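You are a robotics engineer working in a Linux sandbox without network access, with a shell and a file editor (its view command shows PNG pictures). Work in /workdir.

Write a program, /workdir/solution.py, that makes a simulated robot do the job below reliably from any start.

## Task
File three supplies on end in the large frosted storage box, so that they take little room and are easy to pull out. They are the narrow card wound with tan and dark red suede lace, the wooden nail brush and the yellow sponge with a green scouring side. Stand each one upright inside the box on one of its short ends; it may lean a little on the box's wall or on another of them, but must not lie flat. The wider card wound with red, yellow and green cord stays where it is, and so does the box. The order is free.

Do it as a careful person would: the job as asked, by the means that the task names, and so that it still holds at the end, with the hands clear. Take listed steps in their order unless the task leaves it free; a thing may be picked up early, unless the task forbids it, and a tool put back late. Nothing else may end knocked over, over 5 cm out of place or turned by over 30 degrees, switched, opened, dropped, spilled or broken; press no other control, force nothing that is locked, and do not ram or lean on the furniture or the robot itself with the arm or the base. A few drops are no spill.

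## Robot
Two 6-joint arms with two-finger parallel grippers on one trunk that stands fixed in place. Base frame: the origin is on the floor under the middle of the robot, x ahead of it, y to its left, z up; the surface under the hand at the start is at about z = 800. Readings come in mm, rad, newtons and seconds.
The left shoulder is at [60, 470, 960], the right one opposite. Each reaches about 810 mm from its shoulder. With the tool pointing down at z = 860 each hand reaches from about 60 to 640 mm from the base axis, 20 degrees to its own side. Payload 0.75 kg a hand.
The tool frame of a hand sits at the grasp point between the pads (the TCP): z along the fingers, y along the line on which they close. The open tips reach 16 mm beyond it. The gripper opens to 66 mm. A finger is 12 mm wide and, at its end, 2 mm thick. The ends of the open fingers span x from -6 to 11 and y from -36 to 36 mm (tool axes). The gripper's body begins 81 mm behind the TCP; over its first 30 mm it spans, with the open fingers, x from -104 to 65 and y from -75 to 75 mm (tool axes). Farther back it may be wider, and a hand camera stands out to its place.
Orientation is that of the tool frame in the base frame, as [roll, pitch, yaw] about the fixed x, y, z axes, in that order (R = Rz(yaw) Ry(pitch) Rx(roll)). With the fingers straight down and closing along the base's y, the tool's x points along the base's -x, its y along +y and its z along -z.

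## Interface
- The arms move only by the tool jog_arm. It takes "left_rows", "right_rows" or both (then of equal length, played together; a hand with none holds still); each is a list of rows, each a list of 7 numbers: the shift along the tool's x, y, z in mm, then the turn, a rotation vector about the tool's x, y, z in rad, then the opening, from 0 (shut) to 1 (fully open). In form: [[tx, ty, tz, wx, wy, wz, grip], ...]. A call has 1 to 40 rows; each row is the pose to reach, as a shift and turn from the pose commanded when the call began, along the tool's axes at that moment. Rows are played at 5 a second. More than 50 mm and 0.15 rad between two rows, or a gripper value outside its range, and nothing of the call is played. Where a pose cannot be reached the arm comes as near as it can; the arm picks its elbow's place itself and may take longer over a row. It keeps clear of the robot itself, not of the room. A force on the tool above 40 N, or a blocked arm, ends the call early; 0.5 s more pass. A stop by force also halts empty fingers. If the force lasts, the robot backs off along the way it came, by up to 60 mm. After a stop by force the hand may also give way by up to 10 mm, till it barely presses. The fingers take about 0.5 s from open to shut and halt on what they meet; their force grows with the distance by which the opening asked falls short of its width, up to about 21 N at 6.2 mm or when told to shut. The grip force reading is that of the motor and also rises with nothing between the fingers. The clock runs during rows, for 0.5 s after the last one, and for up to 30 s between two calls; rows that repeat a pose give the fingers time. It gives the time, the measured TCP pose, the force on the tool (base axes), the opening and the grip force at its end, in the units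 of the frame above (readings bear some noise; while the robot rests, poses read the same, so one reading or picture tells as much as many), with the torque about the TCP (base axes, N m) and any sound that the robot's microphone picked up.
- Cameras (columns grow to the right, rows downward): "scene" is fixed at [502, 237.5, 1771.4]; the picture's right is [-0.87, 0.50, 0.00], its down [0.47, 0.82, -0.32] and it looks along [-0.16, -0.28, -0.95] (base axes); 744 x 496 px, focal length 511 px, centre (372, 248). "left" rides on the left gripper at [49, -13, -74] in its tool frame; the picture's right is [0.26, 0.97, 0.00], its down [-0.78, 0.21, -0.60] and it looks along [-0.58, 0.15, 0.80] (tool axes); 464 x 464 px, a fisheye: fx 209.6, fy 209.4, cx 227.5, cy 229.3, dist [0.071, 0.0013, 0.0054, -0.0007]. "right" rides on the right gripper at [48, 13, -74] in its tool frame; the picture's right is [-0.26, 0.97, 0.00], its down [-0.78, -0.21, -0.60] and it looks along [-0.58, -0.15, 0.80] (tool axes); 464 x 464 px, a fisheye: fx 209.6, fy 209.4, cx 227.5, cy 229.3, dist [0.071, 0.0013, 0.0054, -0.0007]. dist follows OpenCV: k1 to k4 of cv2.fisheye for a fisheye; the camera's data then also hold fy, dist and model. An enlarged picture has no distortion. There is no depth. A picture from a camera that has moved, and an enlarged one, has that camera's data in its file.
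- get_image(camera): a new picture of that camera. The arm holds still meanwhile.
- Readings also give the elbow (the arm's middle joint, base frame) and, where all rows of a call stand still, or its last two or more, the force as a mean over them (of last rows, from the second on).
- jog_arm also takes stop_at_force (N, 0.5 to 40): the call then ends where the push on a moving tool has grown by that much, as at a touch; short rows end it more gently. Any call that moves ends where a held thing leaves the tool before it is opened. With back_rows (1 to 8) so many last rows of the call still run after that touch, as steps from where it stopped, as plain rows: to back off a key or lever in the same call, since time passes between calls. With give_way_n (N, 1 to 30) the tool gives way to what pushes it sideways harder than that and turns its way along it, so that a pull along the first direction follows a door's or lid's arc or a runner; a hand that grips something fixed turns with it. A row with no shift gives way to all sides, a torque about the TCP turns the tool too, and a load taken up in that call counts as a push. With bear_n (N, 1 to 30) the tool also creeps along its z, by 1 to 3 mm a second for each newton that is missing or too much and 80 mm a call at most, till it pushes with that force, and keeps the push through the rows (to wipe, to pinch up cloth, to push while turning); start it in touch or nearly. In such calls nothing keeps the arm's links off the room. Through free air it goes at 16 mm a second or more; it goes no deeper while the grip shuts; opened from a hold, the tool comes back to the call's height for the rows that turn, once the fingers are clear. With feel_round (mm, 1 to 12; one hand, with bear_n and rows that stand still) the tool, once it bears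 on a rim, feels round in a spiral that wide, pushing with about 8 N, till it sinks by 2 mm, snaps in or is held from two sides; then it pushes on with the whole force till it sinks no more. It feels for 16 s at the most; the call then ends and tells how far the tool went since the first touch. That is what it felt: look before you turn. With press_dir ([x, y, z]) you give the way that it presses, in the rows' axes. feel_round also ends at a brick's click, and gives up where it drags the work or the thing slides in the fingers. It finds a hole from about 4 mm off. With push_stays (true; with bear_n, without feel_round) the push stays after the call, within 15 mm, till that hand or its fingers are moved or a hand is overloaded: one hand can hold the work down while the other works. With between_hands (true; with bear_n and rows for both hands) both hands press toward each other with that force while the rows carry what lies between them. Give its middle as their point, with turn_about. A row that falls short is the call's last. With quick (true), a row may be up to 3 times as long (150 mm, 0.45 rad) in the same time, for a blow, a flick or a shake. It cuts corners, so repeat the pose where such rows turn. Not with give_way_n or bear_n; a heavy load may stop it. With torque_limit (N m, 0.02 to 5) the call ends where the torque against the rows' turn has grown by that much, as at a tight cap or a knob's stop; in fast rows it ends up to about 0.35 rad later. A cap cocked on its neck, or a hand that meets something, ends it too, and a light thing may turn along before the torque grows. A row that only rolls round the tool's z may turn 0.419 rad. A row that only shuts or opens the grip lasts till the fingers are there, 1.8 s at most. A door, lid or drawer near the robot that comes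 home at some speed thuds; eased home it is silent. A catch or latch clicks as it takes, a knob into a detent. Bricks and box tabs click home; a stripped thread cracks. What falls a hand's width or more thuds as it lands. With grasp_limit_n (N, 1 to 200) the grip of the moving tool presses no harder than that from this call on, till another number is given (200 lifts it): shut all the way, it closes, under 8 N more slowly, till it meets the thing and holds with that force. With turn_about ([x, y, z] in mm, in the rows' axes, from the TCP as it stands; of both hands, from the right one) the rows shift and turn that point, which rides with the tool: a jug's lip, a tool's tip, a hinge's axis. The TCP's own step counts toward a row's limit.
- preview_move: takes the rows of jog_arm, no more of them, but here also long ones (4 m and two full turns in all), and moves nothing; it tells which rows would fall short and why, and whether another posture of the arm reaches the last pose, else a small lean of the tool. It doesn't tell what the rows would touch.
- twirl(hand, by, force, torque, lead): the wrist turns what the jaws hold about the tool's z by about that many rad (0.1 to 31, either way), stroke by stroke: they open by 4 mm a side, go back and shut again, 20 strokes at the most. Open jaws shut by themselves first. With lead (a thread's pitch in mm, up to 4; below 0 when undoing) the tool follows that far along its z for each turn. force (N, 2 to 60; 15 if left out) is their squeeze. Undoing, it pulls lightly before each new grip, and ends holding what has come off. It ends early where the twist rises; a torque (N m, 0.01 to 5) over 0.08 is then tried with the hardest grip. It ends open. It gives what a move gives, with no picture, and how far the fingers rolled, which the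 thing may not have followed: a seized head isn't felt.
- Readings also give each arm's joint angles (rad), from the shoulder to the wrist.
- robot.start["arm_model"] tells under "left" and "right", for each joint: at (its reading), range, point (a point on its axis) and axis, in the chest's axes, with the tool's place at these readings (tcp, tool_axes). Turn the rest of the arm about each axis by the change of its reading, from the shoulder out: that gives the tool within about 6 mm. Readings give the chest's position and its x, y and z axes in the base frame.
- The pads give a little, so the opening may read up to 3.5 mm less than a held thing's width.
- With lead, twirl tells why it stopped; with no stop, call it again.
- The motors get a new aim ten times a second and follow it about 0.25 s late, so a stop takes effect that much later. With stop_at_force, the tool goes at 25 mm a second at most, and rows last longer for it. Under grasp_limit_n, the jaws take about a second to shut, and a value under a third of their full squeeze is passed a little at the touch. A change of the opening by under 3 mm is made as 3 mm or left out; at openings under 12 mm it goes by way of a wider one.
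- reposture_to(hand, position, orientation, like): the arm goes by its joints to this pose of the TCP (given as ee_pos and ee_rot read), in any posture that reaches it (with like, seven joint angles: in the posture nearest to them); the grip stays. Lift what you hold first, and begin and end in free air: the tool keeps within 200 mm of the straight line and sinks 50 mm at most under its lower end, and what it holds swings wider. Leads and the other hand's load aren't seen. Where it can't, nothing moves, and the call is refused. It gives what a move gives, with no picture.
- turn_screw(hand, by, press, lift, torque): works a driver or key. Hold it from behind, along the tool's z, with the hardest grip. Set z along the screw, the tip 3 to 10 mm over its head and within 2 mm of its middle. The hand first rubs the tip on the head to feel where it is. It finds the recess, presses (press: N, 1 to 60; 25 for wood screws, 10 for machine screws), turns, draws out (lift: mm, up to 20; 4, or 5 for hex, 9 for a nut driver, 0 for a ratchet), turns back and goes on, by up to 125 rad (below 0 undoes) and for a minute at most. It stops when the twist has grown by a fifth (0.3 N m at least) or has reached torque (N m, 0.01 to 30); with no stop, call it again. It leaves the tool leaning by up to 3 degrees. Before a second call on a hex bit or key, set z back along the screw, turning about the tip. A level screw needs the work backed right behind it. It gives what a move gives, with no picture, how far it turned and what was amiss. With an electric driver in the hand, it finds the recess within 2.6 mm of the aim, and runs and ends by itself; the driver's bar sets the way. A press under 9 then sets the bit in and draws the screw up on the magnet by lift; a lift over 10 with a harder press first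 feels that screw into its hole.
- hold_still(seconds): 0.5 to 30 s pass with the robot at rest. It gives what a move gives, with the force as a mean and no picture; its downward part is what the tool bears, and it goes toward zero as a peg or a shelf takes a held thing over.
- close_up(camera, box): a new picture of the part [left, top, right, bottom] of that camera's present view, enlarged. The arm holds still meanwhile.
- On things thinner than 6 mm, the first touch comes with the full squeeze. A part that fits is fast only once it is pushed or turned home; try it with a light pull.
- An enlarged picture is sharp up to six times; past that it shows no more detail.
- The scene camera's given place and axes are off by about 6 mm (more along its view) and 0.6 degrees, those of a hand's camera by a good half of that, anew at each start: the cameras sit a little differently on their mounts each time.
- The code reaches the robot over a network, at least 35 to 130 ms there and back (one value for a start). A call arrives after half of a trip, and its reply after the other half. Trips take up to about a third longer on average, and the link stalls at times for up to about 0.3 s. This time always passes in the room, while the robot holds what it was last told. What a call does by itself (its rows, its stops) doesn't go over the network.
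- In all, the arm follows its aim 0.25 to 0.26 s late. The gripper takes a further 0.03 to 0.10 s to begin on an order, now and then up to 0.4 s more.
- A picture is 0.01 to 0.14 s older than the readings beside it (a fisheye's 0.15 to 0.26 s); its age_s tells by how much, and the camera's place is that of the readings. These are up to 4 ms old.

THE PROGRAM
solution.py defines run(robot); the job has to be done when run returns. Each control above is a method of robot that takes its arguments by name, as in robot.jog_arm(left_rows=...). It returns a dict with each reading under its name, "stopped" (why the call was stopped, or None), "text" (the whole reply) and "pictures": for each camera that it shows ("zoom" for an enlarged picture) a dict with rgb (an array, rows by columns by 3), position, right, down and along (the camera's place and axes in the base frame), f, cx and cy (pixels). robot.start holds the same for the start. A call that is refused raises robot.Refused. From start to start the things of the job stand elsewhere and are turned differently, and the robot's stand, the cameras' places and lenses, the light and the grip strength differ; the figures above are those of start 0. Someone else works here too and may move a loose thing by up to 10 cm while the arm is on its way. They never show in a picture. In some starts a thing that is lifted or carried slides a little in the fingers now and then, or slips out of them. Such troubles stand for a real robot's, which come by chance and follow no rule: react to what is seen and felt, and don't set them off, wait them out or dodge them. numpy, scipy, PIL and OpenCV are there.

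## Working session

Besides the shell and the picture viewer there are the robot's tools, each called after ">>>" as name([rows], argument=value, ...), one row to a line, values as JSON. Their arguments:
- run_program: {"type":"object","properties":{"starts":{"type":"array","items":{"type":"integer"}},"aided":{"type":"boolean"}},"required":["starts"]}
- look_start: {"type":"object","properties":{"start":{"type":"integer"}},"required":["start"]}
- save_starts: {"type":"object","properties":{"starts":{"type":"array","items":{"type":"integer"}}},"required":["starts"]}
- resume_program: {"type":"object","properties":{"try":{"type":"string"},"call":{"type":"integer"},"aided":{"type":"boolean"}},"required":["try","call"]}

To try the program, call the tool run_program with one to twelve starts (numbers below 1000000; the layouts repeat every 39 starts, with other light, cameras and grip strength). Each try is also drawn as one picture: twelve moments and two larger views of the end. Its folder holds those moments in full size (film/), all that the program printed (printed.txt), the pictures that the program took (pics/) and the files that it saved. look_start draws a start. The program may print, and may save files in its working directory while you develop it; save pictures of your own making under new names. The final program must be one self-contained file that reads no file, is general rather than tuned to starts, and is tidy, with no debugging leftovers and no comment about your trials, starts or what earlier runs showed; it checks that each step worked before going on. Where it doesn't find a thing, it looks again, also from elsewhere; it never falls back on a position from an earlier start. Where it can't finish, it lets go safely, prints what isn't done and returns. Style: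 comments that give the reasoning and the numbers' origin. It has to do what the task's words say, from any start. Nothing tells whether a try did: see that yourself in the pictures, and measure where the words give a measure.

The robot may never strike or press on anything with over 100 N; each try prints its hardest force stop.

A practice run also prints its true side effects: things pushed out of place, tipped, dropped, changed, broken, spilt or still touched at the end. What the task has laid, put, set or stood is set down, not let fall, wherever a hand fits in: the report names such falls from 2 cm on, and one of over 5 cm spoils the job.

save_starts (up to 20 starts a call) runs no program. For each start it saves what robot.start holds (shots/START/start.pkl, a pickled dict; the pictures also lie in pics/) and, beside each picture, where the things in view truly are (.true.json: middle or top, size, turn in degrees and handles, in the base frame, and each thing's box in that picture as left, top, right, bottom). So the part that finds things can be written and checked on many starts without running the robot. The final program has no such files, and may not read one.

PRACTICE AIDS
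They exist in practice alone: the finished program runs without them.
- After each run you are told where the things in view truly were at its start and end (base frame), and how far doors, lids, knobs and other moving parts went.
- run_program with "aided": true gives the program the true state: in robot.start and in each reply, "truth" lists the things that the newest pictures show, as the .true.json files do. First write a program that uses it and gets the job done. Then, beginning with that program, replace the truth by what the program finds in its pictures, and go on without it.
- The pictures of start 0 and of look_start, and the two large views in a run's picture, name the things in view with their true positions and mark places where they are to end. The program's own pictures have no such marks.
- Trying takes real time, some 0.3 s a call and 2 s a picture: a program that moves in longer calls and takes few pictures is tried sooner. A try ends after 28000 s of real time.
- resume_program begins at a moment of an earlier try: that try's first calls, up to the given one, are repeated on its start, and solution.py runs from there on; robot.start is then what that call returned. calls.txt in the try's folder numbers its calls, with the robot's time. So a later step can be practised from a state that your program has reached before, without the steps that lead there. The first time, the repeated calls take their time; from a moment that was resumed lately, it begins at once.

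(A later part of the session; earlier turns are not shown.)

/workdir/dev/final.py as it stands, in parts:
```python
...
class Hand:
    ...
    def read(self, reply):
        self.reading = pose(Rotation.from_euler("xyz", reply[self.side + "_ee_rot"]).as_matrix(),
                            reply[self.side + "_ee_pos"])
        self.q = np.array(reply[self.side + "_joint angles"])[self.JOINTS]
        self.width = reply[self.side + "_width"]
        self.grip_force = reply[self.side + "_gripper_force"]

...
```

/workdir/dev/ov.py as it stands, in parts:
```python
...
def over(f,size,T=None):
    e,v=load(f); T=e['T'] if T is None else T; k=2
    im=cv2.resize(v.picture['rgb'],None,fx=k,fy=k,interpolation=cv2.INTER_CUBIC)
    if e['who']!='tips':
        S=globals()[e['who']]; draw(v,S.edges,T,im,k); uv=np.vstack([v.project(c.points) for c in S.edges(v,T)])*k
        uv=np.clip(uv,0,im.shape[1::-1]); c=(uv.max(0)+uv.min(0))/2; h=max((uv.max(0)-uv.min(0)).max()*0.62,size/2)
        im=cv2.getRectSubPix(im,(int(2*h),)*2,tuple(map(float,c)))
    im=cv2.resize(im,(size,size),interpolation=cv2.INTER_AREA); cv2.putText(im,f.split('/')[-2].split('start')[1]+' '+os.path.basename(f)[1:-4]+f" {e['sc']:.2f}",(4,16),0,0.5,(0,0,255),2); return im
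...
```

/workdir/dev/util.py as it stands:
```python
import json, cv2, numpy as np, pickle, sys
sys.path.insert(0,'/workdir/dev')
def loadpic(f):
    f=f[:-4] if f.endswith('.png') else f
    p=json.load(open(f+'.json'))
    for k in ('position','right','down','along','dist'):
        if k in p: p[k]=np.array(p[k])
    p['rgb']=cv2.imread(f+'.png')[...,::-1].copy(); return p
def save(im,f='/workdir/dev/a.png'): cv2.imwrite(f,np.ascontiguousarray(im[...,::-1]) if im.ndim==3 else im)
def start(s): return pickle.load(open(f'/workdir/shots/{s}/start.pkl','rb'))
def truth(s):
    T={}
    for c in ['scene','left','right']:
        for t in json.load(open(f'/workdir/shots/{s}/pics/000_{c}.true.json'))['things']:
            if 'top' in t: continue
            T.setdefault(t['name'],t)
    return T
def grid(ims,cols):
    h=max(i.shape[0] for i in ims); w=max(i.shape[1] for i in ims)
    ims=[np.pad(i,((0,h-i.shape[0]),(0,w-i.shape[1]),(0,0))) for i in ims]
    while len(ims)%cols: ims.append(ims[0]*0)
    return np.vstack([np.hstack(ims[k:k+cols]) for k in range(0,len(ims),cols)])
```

>>> run_program(starts=[1,2,3,4,5,6], aided=true)

```text
start 1: the program ran to its end; ended at 381 s after 202 calls; force stops 0; side effects: none; picture: runs/018_start1/film.png
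truly, at the start (base frame, mm): suede lace card middle [298.0, 152.0, 812.0], turned -98.0 degrees; frosted storage box top [349.0, -171.0, 803.0], turned 71.0 degrees; nail brush middle [319.0, 228.0, 817.0], turned -7.0 degrees; sponge middle [383.0, 393.0, 816.0]; frosted storage box middle [349.0, -171.0, 852.0], turned 71.0 degrees; copper ring middle [572.0, 545.0, 807.0], turned -90.0 degrees; polishing cloth middle [618.0, 110.0, 813.0], its own corners [[680.0, 95.0, 811.0], [662.0, 156.0, 815.0], [549.0, 143.0, 811.0], [571.0, 61.0, 811.0]], 46% lying open; ring dish middle [590.0, 550.0, 808.0], turned -90.0 degrees; gold ring middle [606.0, 536.0, 807.0], turned -90.0 degrees; rouge cloth middle [624.0, 115.0, 813.0], its own corners [[689.0, 102.0, 813.0], [670.0, 156.0, 813.0], [561.0, 127.0, 814.0], [575.0, 72.0, 813.0]], 100% lying open; silver ring middle [598.0, 568.0, 807.0], turned -90.0 degrees; clear cord bag middle [701.0, -2.0, 822.0]
truly, at the end (base frame, mm): suede lace card middle [346.0, -325.0, 857.0], turned 160.0 degrees; frosted storage box top [349.0, -173.0, 803.0], turned 71.0 degrees; nail brush middle [270.0, -288.0, 850.0], turned 71.0 degrees; sponge middle [356.0, -267.0, 851.0]; frosted storage box middle [349.0, -173.0, 852.0], turned 71.0 degrees; polishing cloth middle [618.0, 110.0, 813.0], its own corners [[680.0, 95.0, 811.0], [662.0, 156.0, 815.0], [549.0, 143.0, 811.0], [571.0, 61.0, 811.0]], 46% lying open; rouge cloth middle [624.0, 115.0, 813.0], its own corners [[689.0, 102.0, 813.0], [670.0, 156.0, 813.0], [561.0, 127.0, 814.0], [575.0, 72.0, 813.0]], 100% lying open; gold chain spool middle [724.0, 199.0, 834.0], turned -90.0 degrees; coil winder crank middle [703.0, -370.0, 903.0], turned to 0.0 degrees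 (shut 0.0, open 360.0); silver chain spool middle [731.0, 118.0, 829.0], turned -90.0 degrees; copper ring middle [572.0, 545.0, 807.0], turned -90.0 degrees; clear cord bag middle [701.0, -2.0, 822.0]; gold ring middle [606.0, 536.0, 807.0], turned -90.0 degrees
truly, parts that move: coil winder crank turns from 0 (shut) to 360 (open) degrees: 0 at the start, 0 to 0 on the way, 0 at the end; copper wire reel turns from 0 (shut) to 360 (open) degrees: 0 at the start, 0 to 0 on the way, 0 at the end; ultrasonic cleaner start key slides from 0 (shut) to 2 (open) mm: -0 at the start, -0 to -0 on the way, -0 at the end

start 2: the program ran to its end; ended at 285 s after 142 calls; force stops 0; side effects: none; picture: runs/018_start2/film.png
truly, at the start (base frame, mm): suede lace card middle [368.0, 172.0, 812.0], turned 102.0 degrees; frosted storage box top [364.0, -183.0, 803.0], turned -84.0 degrees; nail brush middle [411.0, 301.0, 817.0], turned 14.0 degrees; sponge middle [381.0, 390.0, 816.0]; frosted storage box middle [364.0, -183.0, 852.0], turned -84.0 degrees; copper ring middle [572.0, 545.0, 807.0], turned -90.0 degrees; polishing cloth middle [618.0, 110.0, 813.0], its own corners [[680.0, 95.0, 811.0], [662.0, 156.0, 815.0], [549.0, 143.0, 811.0], [571.0, 61.0, 811.0]], 46% lying open; rouge cloth middle [624.0, 115.0, 813.0], its own corners [[689.0, 102.0, 813.0], [670.0, 156.0, 813.0], [561.0, 127.0, 814.0], [575.0, 72.0, 813.0]], 100% lying open; ring dish middle [590.0, 550.0, 808.0], turned -90.0 degrees; gold ring middle [606.0, 536.0, 807.0], turned -90.0 degrees; silver ring middle [598.0, 568.0, 807.0], turned -90.0 degrees; clear cord bag middle [701.0, -2.0, 822.0]; leather cord card middle [730.0, 16.0, 817.0], turned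 -90.0 degrees; silver display tray middle [595.0, 685.0, 804.0], turned -86.0 degrees; brass bangle middle [700.0, 515.0, 808.0], turned -90.0 degrees; silver chain spool middle [731.0, 118.0, 829.0], turned -90.0 degrees
truly, at the end (base frame, mm): suede lace card middle [426.0, -325.0, 858.0], turned -175.0 degrees; frosted storage box top [365.0, -185.0, 803.0], turned -84.0 degrees; nail brush middle [345.0, -325.0, 851.0], turned 97.0 degrees; sponge middle [418.0, -270.0, 851.0]; frosted storage box middle [365.0, -185.0, 852.0], turned -84.0 degrees; polishing cloth middle [618.0, 110.0, 813.0], its own corners [[680.0, 95.0, 811.0], [662.0, 156.0, 815.0], [549.0, 143.0, 811.0], [571.0, 61.0, 811.0]], 46% lying open; rouge cloth middle [624.0, 115.0, 813.0], its own corners [[689.0, 102.0, 813.0], [670.0, 156.0, 813.0], [561.0, 127.0, 814.0], [575.0, 72.0, 813.0]], 100% lying open; coil winder crank middle [703.0, -370.0, 903.0], turned to 0.0 degrees (shut 0.0, open 360.0); gold chain spool middle [724.0, 199.0, 834.0], turned -90.0 degrees; silver chain spool middle [731.0, 118.0, 829.0], turned -90.0 degrees; copper wire reel middle [734.0, -320.0, 848.0], turned to 0.0 degrees (shut 0.0, open 360.0); clear cord bag middle [701.0, -2.0, 822.0]; copper ring middle [572.0, 545.0, 807.0], turned -90.0 degrees; gold ring middle [606.0, 536.0, 807.0], turned -90.0 degrees
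truly, parts that move: coil winder crank turns from 0 (shut) to 360 (open) degrees: 0 at the start, 0 to 0 on the way, 0 at the end; copper wire reel turns from 0 (shut) to 360 (open) degrees: 0 at the start, 0 to 0 on the way, 0 at the end; punch guide turns from 0 (shut) to 100 (open) degrees: -0 at the start, -0 to -0 on the way, -0 at the end; punch case lid turns from 0 (shut) to 105 (open) degrees: -0 at the start, -0 to -0 on the way, -0 at the end

start 3: the program ran to its end; ended at 330 s after 160 calls; force stops 0; side effects: none; picture: runs/018_start3/film.png
truly, at the start (base frame, mm): suede lace card middle [436.0, 122.0, 812.0], turned -105.0 degrees; frosted storage box top [368.0, -163.0, 803.0], turned 80.0 degrees; nail brush middle [312.0, 267.0, 817.0], turned 6.0 degrees; sponge middle [396.0, 354.0, 816.0]; frosted storage box middle [368.0, -163.0, 852.0], turned 80.0 degrees; polishing cloth middle [618.0, 60.0, 813.0], its own corners [[680.0, 45.0, 811.0], [662.0, 106.0, 815.0], [549.0, 93.0, 811.0], [571.0, 11.0, 811.0]], 46% lying open; rouge cloth middle [624.0, 65.0, 813.0], its own corners [[689.0, 52.0, 813.0], [670.0, 106.0, 813.0], [561.0, 77.0, 814.0], [575.0, 22.0, 813.0]], 100% lying open; copper ring middle [572.0, 495.0, 807.0], turned -90.0 degrees; ring dish middle [590.0, 500.0, 808.0], turned -90.0 degrees; gold ring middle [606.0, 486.0, 807.0], turned -90.0 degrees; clear cord bag middle [701.0, -52.0, 822.0]; silver display tray middle [595.0, 635.0, 804.0], turned -86.0 degrees; leather cord card middle [730.0, -35.0, 817.0], turned -90.0 degrees; brass bangle middle [700.0, 465.0, 808.0], turned -90.0 degrees; silver chain spool middle [731.0, 68.0, 829.0], turned -90.0 degrees; spray bottle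 middle [565.0, 775.0, 935.0], turned -90.0 degrees
truly, at the end (base frame, mm): suede lace card middle [381.0, -317.0, 858.0], turned 170.0 degrees; frosted storage box top [368.0, -167.0, 803.0], turned 79.0 degrees; nail brush middle [299.0, -293.0, 851.0], turned 77.0 degrees; sponge middle [385.0, -260.0, 851.0]; frosted storage box middle [368.0, -167.0, 852.0], turned 79.0 degrees; polishing cloth middle [618.0, 60.0, 813.0], its own corners [[680.0, 45.0, 811.0], [662.0, 106.0, 815.0], [549.0, 93.0, 811.0], [571.0, 11.0, 811.0]], 46% lying open; rouge cloth middle [624.0, 65.0, 813.0], its own corners [[689.0, 52.0, 813.0], [670.0, 106.0, 813.0], [561.0, 77.0, 814.0], [575.0, 22.0, 813.0]], 100% lying open; gold chain spool middle [724.0, 149.0, 834.0], turned -90.0 degrees; clear cord bag middle [701.0, -52.0, 822.0]; ring dish middle [590.0, 500.0, 808.0], turned -90.0 degrees; coil winder crank middle [703.0, -420.0, 903.0], turned to 0.0 degrees (shut 0.0, open 360.0); leather cord card middle [730.0, -35.0, 817.0], turned -90.0 degrees; silver chain spool middle [731.0, 68.0, 829.0], turned -90.0 degrees
truly, parts that move: coil winder crank turns from 0 (shut) to 360 (open) degrees: 0 at the start, 0 to 0 on the way, 0 at the end; punch case lid turns from 0 (shut) to 105 (open) degrees: -0 at the start, -0 to -0 on the way, -0 at the end; copper wire reel turns from 0 (shut) to 360 (open) degrees: 0 at the start, 0 to 0 on the way, 0 at the end; ultrasonic cleaner start key slides from 0 (shut) to 2 (open) mm: -0 at the start, -0 to -0 on the way, -0 at the end

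start 4: the program ran to its end; ended at 369 s after 188 calls; force stops 0; side effects: none; picture: runs/018_start4/film.png
truly, at the start (base frame, mm): suede lace card middle [401.0, 58.0, 812.0], turned 89.0 degrees; frosted storage box top [319.0, -186.0, 803.0], turned -113.0 degrees; nail brush middle [262.0, 263.0, 817.0], turned -112.0 degrees; sponge middle [408.0, 195.0, 816.0]; coil winder crank middle [653.0, -420.0, 903.0], turned to 0.0 degrees (shut 0.0, open 360.0); hammer middle [525.0, -550.0, 816.0], turned -90.0 degrees; frosted storage box middle [319.0, -186.0, 852.0], turned -113.0 degrees; polishing cloth middle [568.0, 60.0, 813.0], its own corners [[630.0, 45.0, 811.0], [612.0, 106.0, 815.0], [499.0, 93.0, 811.0], [521.0, 11.0, 811.0]], 46% lying open; copper wire reel middle [684.0, -370.0, 848.0], turned to 0.0 degrees (shut 0.0, open 360.0); rouge cloth middle [574.0, 65.0, 813.0], its own corners [[639.0, 52.0, 813.0], [620.0, 106.0, 813.0], [511.0, 77.0, 814.0], [525.0, 22.0, 813.0]], 100% lying open; punch guide middle [685.0, -595.0, 836.0], turned to -0.0 degrees (shut 0.0, open 100.0); stamping jig middle [680.0, -595.0, 821.0], turned -90.0 degrees; ring dish middle [540.0, 500.0, 808.0], turned -90.0 degrees; gold chain spool middle [674.0, 149.0, 834.0], turned -90.0 degrees; hole press lever middle [731.0, -717.0, 983.0], turned to -0.0 degrees (shut 0.0, open 123.0); silver chain spool middle [681.0, 68.0, 829.0], turned -90.0 degrees
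truly, at the end (base frame, mm): suede lace card middle [301.0, -335.0, 857.0], turned 156.0 degrees; frosted storage box top [319.0, -186.0, 803.0], turned -113.0 degrees; nail brush middle [233.0, -296.0, 851.0], turned -115.0 degrees; sponge middle [324.0, -284.0, 851.0]; frosted storage box middle [319.0, -186.0, 852.0], turned -113.0 degrees; polishing cloth middle [568.0, 60.0, 813.0], its own corners [[630.0, 45.0, 811.0], [612.0, 106.0, 815.0], [499.0, 93.0, 811.0], [521.0, 11.0, 811.0]], 46% lying open; rouge cloth middle [574.0, 65.0, 813.0], its own corners [[639.0, 52.0, 813.0], [620.0, 106.0, 813.0], [511.0, 77.0, 814.0], [525.0, 22.0, 813.0]], 100% lying open; gold chain spool middle [674.0, 149.0, 834.0], turned -90.0 degrees; ring dish middle [540.0, 500.0, 808.0], turned -90.0 degrees; silver chain spool middle [681.0, 68.0, 829.0], turned -90.0 degrees; silver ring middle [548.0, 518.0, 807.0], turned -90.0 degrees; clear cord bag middle [651.0, -52.0, 822.0]; coil winder crank middle [653.0, -420.0, 903.0], turned to 0.0 degrees (shut 0.0, open 360.0); punch case lid middle [776.0, 164.0, 857.0], turned to -0.0 degrees (shut 0.0, open 105.0)
truly, parts that move: coil winder crank turns from 0 (shut) to 360 (open) degrees: 0 at the start, 0 to 0 on the way, 0 at the end; copper wire reel turns from 0 (shut) to 360 (open) degrees: 0 at the start, 0 to 0 on the way, 0 at the end; punch guide turns from 0 (shut) to 100 (open) degrees: -0 at the start, -0 to -0 on the way, -0 at the end; hole press lever turns from 0 (shut) to 123 (open) degrees: -0 at the start, -0 to -0 on the way, -0 at the end; spray bottle trigger turns from 0 (shut) to 20 (open) degrees: -0 at the start, -0 to -0 on the way, -0 at the end; hole press ram slides from 0 (shut) to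 28 (open) mm: 0 at the start, 0 to 0 on the way, 0 at the end; punch case lid turns from 0 (shut) to 105 (open) degrees: -0 at the start, -0 to -0 on the way, -0 at the end

start 5: the program ran to its end; ended at 424 s after 230 calls; force stops 0; side effects: none; picture: runs/018_start5/film.png
truly, at the start (base frame, mm): suede lace card middle [409.0, 207.0, 812.0], turned 60.0 degrees; frosted storage box top [394.0, -80.0, 803.0], turned 110.0 degrees; nail brush middle [317.0, 397.0, 817.0], turned 92.0 degrees; sponge middle [448.0, 397.0, 816.0]; frosted storage box middle [394.0, -80.0, 852.0], turned 110.0 degrees; copper ring middle [622.0, 545.0, 807.0], turned -90.0 degrees; polishing cloth middle [668.0, 110.0, 813.0], its own corners [[730.0, 95.0, 811.0], [712.0, 156.0, 815.0], [599.0, 143.0, 811.0], [621.0, 61.0, 811.0]], 46% lying open; ring dish middle [640.0, 550.0, 808.0], turned -90.0 degrees; rouge cloth middle [674.0, 115.0, 813.0], its own corners [[739.0, 102.0, 813.0], [720.0, 156.0, 813.0], [611.0, 127.0, 814.0], [625.0, 72.0, 813.0]], 100% lying open; gold ring middle [656.0, 536.0, 807.0], turned -90.0 degrees; silver ring middle [648.0, 568.0, 807.0], turned -90.0 degrees
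truly, at the end (base frame, mm): suede lace card middle [479.0, -206.0, 857.0], turned -161.0 degrees; frosted storage box top [395.0, -82.0, 803.0], turned 110.0 degrees; nail brush middle [407.0, -223.0, 851.0], turned 110.0 degrees; sponge middle [466.0, -153.0, 851.0]; frosted storage box middle [395.0, -82.0, 852.0], turned 110.0 degrees; polishing cloth middle [668.0, 110.0, 813.0], its own corners [[730.0, 95.0, 811.0], [712.0, 156.0, 815.0], [599.0, 143.0, 811.0], [621.0, 61.0, 811.0]], 46% lying open; rouge cloth middle [674.0, 115.0, 813.0], its own corners [[739.0, 102.0, 813.0], [720.0, 156.0, 813.0], [611.0, 127.0, 814.0], [625.0, 72.0, 813.0]], 100% lying open; clear cord bag middle [751.0, -2.0, 822.0]
truly, parts that move: coil winder crank turns from 0 (shut) to 360 (open) degrees: 0 at the start, 0 to 0 on the way, 0 at the end; ultrasonic cleaner start key slides from 0 (shut) to 2 (open) mm: -0 at the start, -0 to -0 on the way, -0 at the end; copper wire reel turns from 0 (shut) to 360 (open) degrees: 0 at the start, 0 to 0 on the way, 0 at the end

start 6: the program ran to its end; ended at 294 s after 142 calls; force stops 0; side effects: none; picture: runs/018_start6/film.png
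truly, at the start (base frame, mm): suede lace card middle [417.0, 35.0, 812.0], turned -112.0 degrees; frosted storage box top [438.0, -237.0, 803.0], turned -99.0 degrees; nail brush middle [345.0, 253.0, 817.0], turned -52.0 degrees; sponge middle [476.0, 198.0, 816.0]; frosted storage box middle [438.0, -237.0, 852.0], turned -99.0 degrees; polishing cloth middle [668.0, 60.0, 813.0], its own corners [[730.0, 45.0, 811.0], [712.0, 106.0, 815.0], [599.0, 93.0, 811.0], [621.0, 11.0, 811.0]], 46% lying open; rouge cloth middle [674.0, 65.0, 813.0], its own corners [[739.0, 52.0, 813.0], [720.0, 106.0, 813.0], [611.0, 77.0, 814.0], [625.0, 22.0, 813.0]], 100% lying open; clear cord bag middle [751.0, -52.0, 822.0]
truly, at the end (base frame, mm): suede lace card middle [456.0, -387.0, 858.0], turned 170.0 degrees; frosted storage box top [438.0, -237.0, 803.0], turned -99.0 degrees; nail brush middle [383.0, -370.0, 851.0], turned -101.0 degrees; sponge middle [466.0, -333.0, 851.0]; frosted storage box middle [438.0, -237.0, 852.0], turned -99.0 degrees; coil winder crank middle [753.0, -420.0, 903.0], turned to 0.0 degrees (shut 0.0, open 360.0); polishing cloth middle [668.0, 60.0, 813.0], its own corners [[730.0, 45.0, 811.0], [712.0, 106.0, 815.0], [599.0, 93.0, 811.0], [621.0, 11.0, 811.0]], 46% lying open; copper wire reel middle [784.0, -370.0, 848.0], turned to 0.0 degrees (shut 0.0, open 360.0); rouge cloth middle [674.0, 65.0, 813.0], its own corners [[739.0, 52.0, 813.0], [720.0, 106.0, 813.0], [611.0, 77.0, 814.0], [625.0, 22.0, 813.0]], 100% lying open; clear cord bag middle [751.0, -52.0, 822.0]; copper ring middle [622.0, 495.0, 807.0], turned -90.0 degrees; gold ring middle [656.0, 486.0, 807.0], turned -90.0 degrees; ring dish middle [640.0, 500.0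, 808.0], turned -90.0 degrees
truly, parts that move: copper wire reel turns from 0 (shut) to 360 (open) degrees: 0 at the start, 0 to 0 on the way, 0 at the end; coil winder crank turns from 0 (shut) to 360 (open) degrees: 0 at the start, 0 to 0 on the way, 0 at the end; punch case lid turns from 0 (shut) to 105 (open) degrees: -0 at the start, -0 to -0 on the way, -0 at the end
```

```bash
cd /workdir/dev; cat > sm.py <<'E'
import sys,glob,re,pickle,collections
import numpy as np
for d in sorted(glob.glob(f'/workdir/runs/{sys.argv[1]}*'),key=lambda d:(d.split('/')[-1][:3],int(d.split('start')[1]))):
    L=open(d+'/out.txt').read().split('\n'); low=collections.defaultdict(list); print('==',d.split('/')[-1])
    for l in L:
        m=re.match(r'\s+(\d+) (?:\[\d+\] )?(\w+) (\w+) (\d\.\d\d)',l)
        if m: low[m[2][:4]+m[3][0:2]].append(float(m[4]))
        elif l and not l.startswith(' ') or 'STOP' in l or 'thud' in l or 'sound' in l or 'File' in l: print('  ',l[:230])
    print('   min',' '.join(f'{k}:{min(v):.2f}'[:].replace('0.','.')+(f'x{len(v)}' if k[:4] in('pick','iden') else '') for k,v in low.items()))
    t=[l for l in L if 'inspect Box' in l]
    if t: print('  ',t[-1][t[-1].rfind('] C[')+2:])
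E
python3 sm.py 018
```

```text
== 018_start1
   suede lace card: the fingers do not get down beside it
   END ['Card', 'Sponge', 'Brush']
   min findBo:.81 caliti:.55 locaBo:.62 idenCa:.75x2 pickCa:.73x10 handCa:.79 stanBo:.63 inspBo:.71 inspCa:.91 idenSp:.94x1 pickSp:.91x4 handSp:.92 inspSp:.87 idenBr:.94x1 pickBr:.62x4 handBr:.92 inspBr:.94
   C[346,-325,857] y160 t83 N[270,-288,850] y71 t78 S[356,-267,851] top899 F[349,-173,852] y71 t0
== 018_start2
   END ['Card', 'Sponge', 'Brush']
   min findBo:.86 caliti:.96 locaBo:.77 idenCa:.73x1 pickCa:.75x3 handCa:.83 stanBo:.69 inspBo:.87 inspCa:.96 idenSp:.91x1 pickSp:.90x3 handSp:.91 inspSp:.90 idenBr:.66x1 pickBr:.66x3 handBr:.94 inspBr:.94
   C[426,-325,858] y-175 t83 N[345,-325,851] y97 t83 S[418,-270,851] top899 F[365,-185,852] y-84 t0
== 018_start3
   END ['Card', 'Sponge', 'Brush']
   min findBo:.84 caliti:.96 locaBo:.74 idenCa:.25x11 pickCa:.68x3 handCa:.70 stanBo:.60 inspBo:.80 inspCa:.94 idenSp:.94x1 pickSp:.92x3 handSp:.92 inspSp:.88 idenBr:.86x1 pickBr:.71x4 handBr:.95 inspBr:.95
   C[381,-317,858] y170 t83 N[299,-293,851] y77 t90 S[385,-260,851] top899 F[368,-167,852] y79 t0
== 018_start4
   sponge: the fingers did not close on its sides
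   END ['Card', 'Sponge', 'Brush']
   min findBo:.82 caliti:.88 locaBo:.56 idenCa:.24x10 pickCa:.66x3 handCa:.81 stanBo:.58 inspBo:.51 inspCa:.96 idenSp:.22x5 pickSp:.70x7 handSp:.54 inspSp:.96 idenBr:.70x1 pickBr:.73x3 handBr:.86 inspBr:.86
   C[301,-335,857] y156 t83 N[233,-296,851] y-115 t90 S[324,-284,851] top899 F[319,-186,852] y-113 t0
== 018_start5
         [26] STOP stopped in row 6 (left hand): the held thing left the tool; the commanded pose is now the measured one
   suede lace card: stopped in row 6 (left hand): the held thing left the tool; the commanded pose is now the measured one
   sponge: the fingers did not close on its sides
   END ['Card', 'Sponge', 'Brush']
   min findBo:.88 caliti:.97 locaBo:.71 idenCa:.75x2 pickCa:.76x7 handCa:.76 stanBo:.78 inspBo:.87 inspCa:.95 idenSp:.16x5 pickSp:.83x8 handSp:.94 inspSp:.98 idenBr:.16x2 pickBr:.64x4 handBr:.91 inspBr:.97
   C[479,-206,857] y-161 t82 N[407,-223,851] y110 t80 S[466,-153,851] top899 F[395,-82,852] y110 t0
== 018_start6
   END ['Card', 'Sponge', 'Brush']
   min findBo:.97 caliti:.96 locaBo:.76 idenCa:.73x1 pickCa:.71x3 handCa:.70 stanBo:.63 inspBo:.77 inspCa:.97 idenSp:.91x1 pickSp:.93x3 handSp:.92 inspSp:.90 idenBr:.94x1 pickBr:.58x3 handBr:.90 inspBr:.96
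   C[456,-387,858] y170 t84 N[383,-370,851] y-101 t86 S[466,-333,851] top899 F[438,-237,852] y-99 t0
```

```bash
cd /workdir/dev; sed -n 1,32p ../runs/018_start1/out.txt | cut -c1-130; echo; grep identify ../runs/018_start3/out.txt; echo; grep -n -E "identify|Sponge|sponge|shut|down" ../runs/018_start4/out.txt | cut -c1-130|head -48
```

```text
    1 [5] find_box Box 0.81 [ 1.4 -0.9  6.3] [-0.6  0.4  0.8] 
    2 [7] calibrate tips 0.94 [ 5.2  2.6 -6.9] [ 0.2 -0.  -0.3] 
    3 [8] locate_box Box 0.62 [-1.4 28.   1.8] [3.2 0.  2. ] 
      skew right [-3.2 -0.  -2. ]
    4 identify Card 0.75 rest 0 [293. 139. 800.] -5
    5 [16] calibrate tips 0.55 [-2.8  0.1  6.6] [-0.2 -0.2  0.4] 
    6 [17] pick Card 0.77 [ 1.6 10.2 -9.8] [ 0.4 -2.9  1.4] 
      skew left [-0.4  2.9 -1.4]
      settle 1 [-0.2 -0.8  1. ]
    7 [21] pick Card 0.73 [2.  1.2 0.6] [-0.   0.2 -0.2] 
      [22] down {'stop_at_force': 25} False [ 0.6 -1.7  6.7]
      settle 1 [ 1.4 -0.4 -0.2]
    8 [25] pick Card 0.74 [-0.  -1.2  0. ] [-0.1  0.1 -0.2] 
      [26] down {'stop_at_force': 25} False [ 0.8 -0.9  7. ]
      settle 2 [ 1.5  0.8 -0.5]
    9 [30] pick Card 0.75 [ 0.3  0.1 -0.1] [-0.   0.1  0. ] 
      [31] down {'stop_at_force': 25} False [ 2.1 -1.9  6.6]
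      settle 1 [ 0.4  0.7 -0.5]
   10 [34] pick Card 0.75 [-0.2 -1.1  0.2] [-0.  -0.  -0.4] 
      [35] down {'stop_at_force': 25} False [ 1.  -1.4  6.6]
      settle 1 [ 0.3  0.4 -0.6]
   11 [38] pick Card 0.75 [-0.  -0.2 -0.1] [ 0.  0. -0.] 
      [39] down {'stop_at_force': 25} False [ 1.  -1.1  6.7]
      settle 1 [ 0.2  0.7 -1.4]
   12 [42] pick Card 0.75 [ 0.  -0.6  0.1] [ 0.   0.  -0.1] 
      [43] down {'stop_at_force': 25} False [ 0.1 -1.   6.8]
suede lace card: the fingers do not get down beside it
   13 [59] find_box Box 0.81 [ 1.4 -0.9  6.3] [-0.7  0.4  0.8] 
   14 [61] locate_box Box 0.66 [ 1.6 14.4 -1.7] [ 0.1 -0.1 -0.1] 
   15 identify Card 0.76 rest 0 [293. 135. 800.] -6
   16 [69] calibrate tips 0.66 [-2.7  0.2  6.2] [-0.2 -0.1  0.3] 
   17 [70] pick Card 0.77 [-0.4  8.9 -5.1] [-0.1 -0.2  0.2] 

    4 identify Card 0.54 rest 0 [428. 121. 793.] -11
    5 identify Card 0.39 rest 0 [472. 113. 799.] 167
    6 identify Card 0.25 rest 0 [ 198. -466.  798.] -89
    7 identify Card 0.38 rest 1 [605.  76. 800.] 12
    8 identify Card 0.29 rest 1 [550.  78. 800.] -6
    9 identify Card 0.26 rest 1 [194. 635. 801.] 90
   10 identify Card 0.45 rest 1 [ 198. -530.  796.] 90
   11 identify Card 0.54 rest 0 [428. 121. 793.] -11
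   12 identify Card 0.41 rest 1 [455. 139. 797.] -112
   13 identify Card 0.46 rest 1 [ 197. -494.  797.] 90
   14 identify Card 0.74 rest 0 [435. 119. 798.] -10
   27 identify Sponge 0.94 rest 0 [387. 350. 801.] -1
   38 identify Brush 0.86 rest 0 [304. 264. 799.] 5

5:    4 identify Card 0.58 rest 0 [394.  49. 799.] -178
6:    5 identify Card 0.29 rest 0 [347.  46. 801.] -1
7:    6 identify Card 0.26 rest 0 [375.  74. 799.] -105
8:    7 identify Card 0.36 rest 1 [572.  49. 800.] -160
9:    8 identify Card 0.32 rest 1 [537.  39. 800.] -80
10:    9 identify Card 0.39 rest 1 [561.  69. 801.] 14
11:   10 identify Card 0.24 rest 1 [529.  83. 800.] -84
12:   11 identify Card 0.58 rest 0 [394.  49. 799.] -178
13:   12 identify Card 0.31 rest 1 [359.  27. 799.] 74
14:   13 identify Card 0.36 rest 1 [373.  69. 799.] -100
20:      [28] down {'stop_at_force': 25} False [ 1.6 -0.5  1. ]
21:      [29] left shut 59.3 9.9
29:      [43] right shut 0.5 32.6
35:      [56] down {'stop_at_force': 3} True [-1.5  0.6 17.4]
37:      [58] down {'stop_at_force': 3} True [-2.   0.8 17.4]
39:      [60] down {'stop_at_force': 3} True [-1.9  0.9 17.4]
43:   26 identify Sponge 0.92 rest 0 [397. 183. 809.] 165
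44:   27 [74] pick Sponge 0.97 [ 16.1   9.7 -12.3] [-0.6 -0.4  0.3] 
46:   28 [77] pick Sponge 0.99 [-2.6  3.1  1.2] [-1.9 -1.2  0.1] 
48:   29 [80] pick Sponge 0.99 [0.7 0.3 0.3] [-0.7 -0.3  1.2] 
49:      [81] down {'stop_at_force': 25} False [2.3 0.3 3.2]
50:      [82] left shut 32.3 2.3
51:sponge: the fingers did not close on its sides
52:      [89] down {'stop_at_force': 6} True [-2.5  0.2 -3.7]
55:   32 identify Sponge 0.38 rest 0 [401. 195. 801.] 146
56:   33 identify Sponge 0.26 rest 0 [409. 173. 800.] 57
57:   34 identify Sponge 0.22 rest 0 [643. -34. 800.] 107
58:   35 identify Sponge 0.85 rest 1 [390. 193. 809.] 146
59:   36 [109] pick Sponge 0.75 [13.3  7.2 -5.2] [-0.6 -0.8 -0.1] 
61:   37 [112] pick Sponge 0.72 [-0.7  3.6 -3.6] [-1.2 -0.4 -0.3] 
63:   38 [114] pick Sponge 0.70 [-0.1 -0.1 -0.4] [-0.7 -0.4 -0. ] 
64:      [115] down {'stop_at_force': 25} False [-0.5 -0.3  2.6]
65:      [116] left shut 27.8 2.6
66:   39 [118] pick Sponge 0.86 [-0.9 -0.2  1.9] [-0.5 -1.9 -0.2] 
69:   40 [121] hand_over Sponge 0.93 [ 1.2 -0.4  0. ] [-0.2 -0.6  2.8] 
71:      [125] right shut 27.5 3.0
72:   41 [128] hand_over Sponge 0.54 [-2.6  0.6  1.1] [-0.2 -0.7 -2. ] 
77:      [138] down {'stop_at_force': 3} True [-0.5 -0.1  2.8]
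81:   46 [145] inspect Sponge 0.96 [ 2.9 -2.   1. ] [-0.9  0.6 -0.6] 
82:   47 identify Brush 0.70 rest 0 [256. 252. 801.] 69
86:      [156] down {'stop_at_force': 25} False [ 0.7 -1.3 -1.3]
87:      [157] left shut 34.4 12.6
93:      [168] right shut 35.4 12.5
99:      [181] down {'stop_at_force': 3} True [0.3 1.2 3.4]
103:   57 [188] inspect Sponge 0.96 [-0.1  0.3 -0.1] [-1.1 -0.6  0.5] 
105:END ['Card', 'Sponge', 'Brush']
```

```bash
cd /workdir/dev; sed -n 4,75p ../runs/018_start5/out.txt | cut -c1-190 | grep -v settle
```

```text
      skew right [-0.5  2.8 -2.4]
    4 identify Card 0.75 rest 0 [415. 199. 797.] 154
    5 [15] calibrate tips 0.97 [-4.  -2.5  1.9] [-0.1 -0.   0.2] 
    6 [16] pick Card 0.81 [-10.7   5.1   1. ] [-0.1  3.5 -1.5] 
      skew left [ 0.1 -3.5  1.5]
    7 [20] pick Card 0.76 [0.5 3.6 1.4] [-0.6 -0.2  0.1] 
    8 [23] pick Card 0.78 [ 0.4 -0.2  0.3] [-0.4 -0.1  0.2] 
      [24] down {'stop_at_force': 25} False [-1. -0.  3.]
      [25] left shut 59.5 9.4
      [26] STOP stopped in row 6 (left hand): the held thing left the tool; the commanded pose is now the measured one
suede lace card: stopped in row 6 (left hand): the held thing left the tool; the commanded pose is now the measured one
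      [33] down {'stop_at_force': 6} True [-0.9  2.1 38.3]
    9 [41] find_box Box 0.88 [ 1.  -1.8  7.7] [-0.2  0.5 -0.4] 
   10 [43] locate_box Box 0.71 [-3.1 10.9 -3.7] [-0.1 -0.2 -0.2] 
   11 identify Card 0.75 rest 0 [413. 198. 797.] 152
   12 [50] pick Card 0.81 [-4.7  3.8  0.3] [-0.   0.1 -0.2] 
   13 [54] pick Card 0.78 [0.3 4.1 0.8] [-0.7 -0.3  0.3] 
   14 [56] pick Card 0.78 [-0.1  0.   0.7] [-0.4 -0.   0.1] 
      [57] down {'stop_at_force': 25} False [-1.5 -1.6  3. ]
      [58] left shut 59.2 9.7
   15 [60] pick Card 0.85 [-1.6 -1.2  0.7] [-3.1 -0.2 -0.6] 
  picked ->  [18.4  1.2 14.2] axis [0.997 0.009 0.083] [ 0.083 -0.016 -0.996]
   16 [64] hand_over Card 0.76 [-0.   0.8 -3.2] [-0.5 -1.5  1.1] 
   17 [67] hand_over Card 0.88 [ -9.8   1.3 -13.9] [ 4.7  2.1 -2. ] 
   18 [69] hand_over Card 0.90 [-0.7  0.3 -1.3] [ 0.1 -0.2 -0.7] 
      [73] right shut 0.6 32.6
   19 [76] hand_over Card 0.80 [0.6 1.  5.2] [ 0.3  0.8 -0.5] 
  handed ->  [-1.3  0.  44.2] axis [-0.008 -0.    -1.   ] [-0.  1. -0.]
   20 [80] stand Box 0.79 [-1.2 -2.  -2.5] [-0.6  0.2  0. ] 
   21 [83] stand Box 0.79 [-2.   1.6  0.9] [ 0.1 -0.7  0.7] 
      [87] down {'stop_at_force': 3} True [-1.6 -1.2 12.3]
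      touch C[474,-200,862] y-162 t88 N[317,397,817] y92 t0 S[448,397,816] top832 F[394,-80,852] y110 t0
      [89] down {'stop_at_force': 3} True [-3.1 -0.9 12.5]
      touch C[473,-200,862] y-162 t88 N[317,397,817] y92 t0 S[448,397,816] top832 F[394,-80,852] y110 t0
      [91] down {'stop_at_force': 3} True [-2.6 -1.2 12. ]
      touch C[473,-200,861] y-162 t88 N[317,397,817] y92 t0 S[448,397,816] top832 F[394,-80,852] y110 t0
   22 [98] inspect Box 0.87 [ 3.4 -1.4  4.3] [-0.3  0.1 -0.8] C[479,-206,857] y-161 t83 N[317,397,817] y92 t0 S[448,397,816] top832 F[395,-82,852] y110 t0
   23 [98] inspect Card 0.95 [-3.4  1.5 -2. ] [-2.6  5.  -0.2] 
   24 identify Sponge 0.92 rest 0 [457. 383. 814.] 79
   25 [105] pick Sponge 1.00 [ -6.9   6.3 -18.7] [-0.9 -0.3 -0.2] 
   26 [109] pick Sponge 0.87 [-0.3  8.1  2.9] [-0.  -0.6  0.4] 
   27 [115] pick Sponge 0.99 [-1.9  0.4  1.7] [-1.8 -0.7 -6.5] 
   28 [118] pick Sponge 1.00 [ 0.5 -0.   0.7] [-0.7 -0.5 -0. ] 
      [119] down {'stop_at_force': 25} False [1.1 0.7 1.4]
      [120] left shut 28.8 2.9
sponge: the fingers did not close on its sides
      [127] down {'stop_at_force': 6} True [-1.6 -0.3 -2.5]
   29 [135] find_box Box 0.88 [ 2.2 -0.5  7.4] [-0.2  0.5 -0.5] 
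   30 [137] locate_box Box 0.71 [-3.4 10.3 -4.2] [-0.1 -0.1 -0.2] 
   31 identify Sponge 0.34 rest 0 [461. 396. 800.] 60
   32 identify Sponge 0.17 rest 0 [427. 374. 800.] 60
   33 identify Sponge 0.16 rest 0 [476. 422. 800.] 60
   34 identify Sponge 0.84 rest 1 [455. 384. 811.] 60
   35 [147] pick Sponge 0.83 [-5.2 -0.2 -6.9] [-2.4 -2.   0.5] 
   36 [150] pick Sponge 0.83 [-2.5  6.8 -2.9] [-0.9 -0.9  0.7] 
   37 [152] pick Sponge 0.90 [ 1.5  2.3 -0.2] [-0.2 -0.5  0.1] 
      [153] down {'stop_at_force': 25} False [ 0.4 -1.4 -1.2]
      [154] left shut 26.9 3.4
   38 [156] pick Sponge 0.93 [2.  2.3 3.4] [ 0.7  0.1 -0.8] 
  picked ->  [ 8.2 -0.2 11.2] axis [1.    0.012 0.005] [-0.012  1.    -0.004]
```

```bash
cd /workdir/dev; sed -n 26,35p ../runs/018_start5/calls.txt; grep -A1 "force': 3" ../runs/018_start4/out.txt | head -8 | cut -c1-100;  python3 - <<'E'
from ov import *
fs=['018_start3/v004*','018_start4/v004*','018_start1/v005*','018_start1/v016*','018_start5/v026*','018_start5/v027*','018_start5/v028*','018_start4/v029*']
save(grid([over(glob.glob('/workdir/runs/'+f)[0],400) for f in fs],4))
E
```

```text
26 54.9 s jog_arm
27 56.3 s jog_arm
28 57.6 s jog_arm
29 59.0 s jog_arm
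30 61.0 s jog_arm
31 62.4 s jog_arm
32 63.8 s jog_arm
33 65.0 s jog_arm
34 66.6 s jog_arm
35 68.6 s jog_arm
      [56] down {'stop_at_force': 3} True [-1.5  0.6 17.4]
      touch C[302,-330,860] y156 t89 N[262,263,817] y-112 t0 S[408,195,816] top832 F[319,-186,852] y
      [58] down {'stop_at_force': 3} True [-2.   0.8 17.4]
      touch C[301,-329,860] y156 t89 N[262,263,817] y-112 t0 S[408,195,816] top832 F[319,-186,852] y
      [60] down {'stop_at_force': 3} True [-1.9  0.9 17.4]
      touch C[301,-329,860] y155 t89 N[262,263,817] y-112 t0 S[408,195,816] top832 F[319,-186,852] y
--
      [138] down {'stop_at_force': 3} True [-0.5 -0.1  2.8]
```

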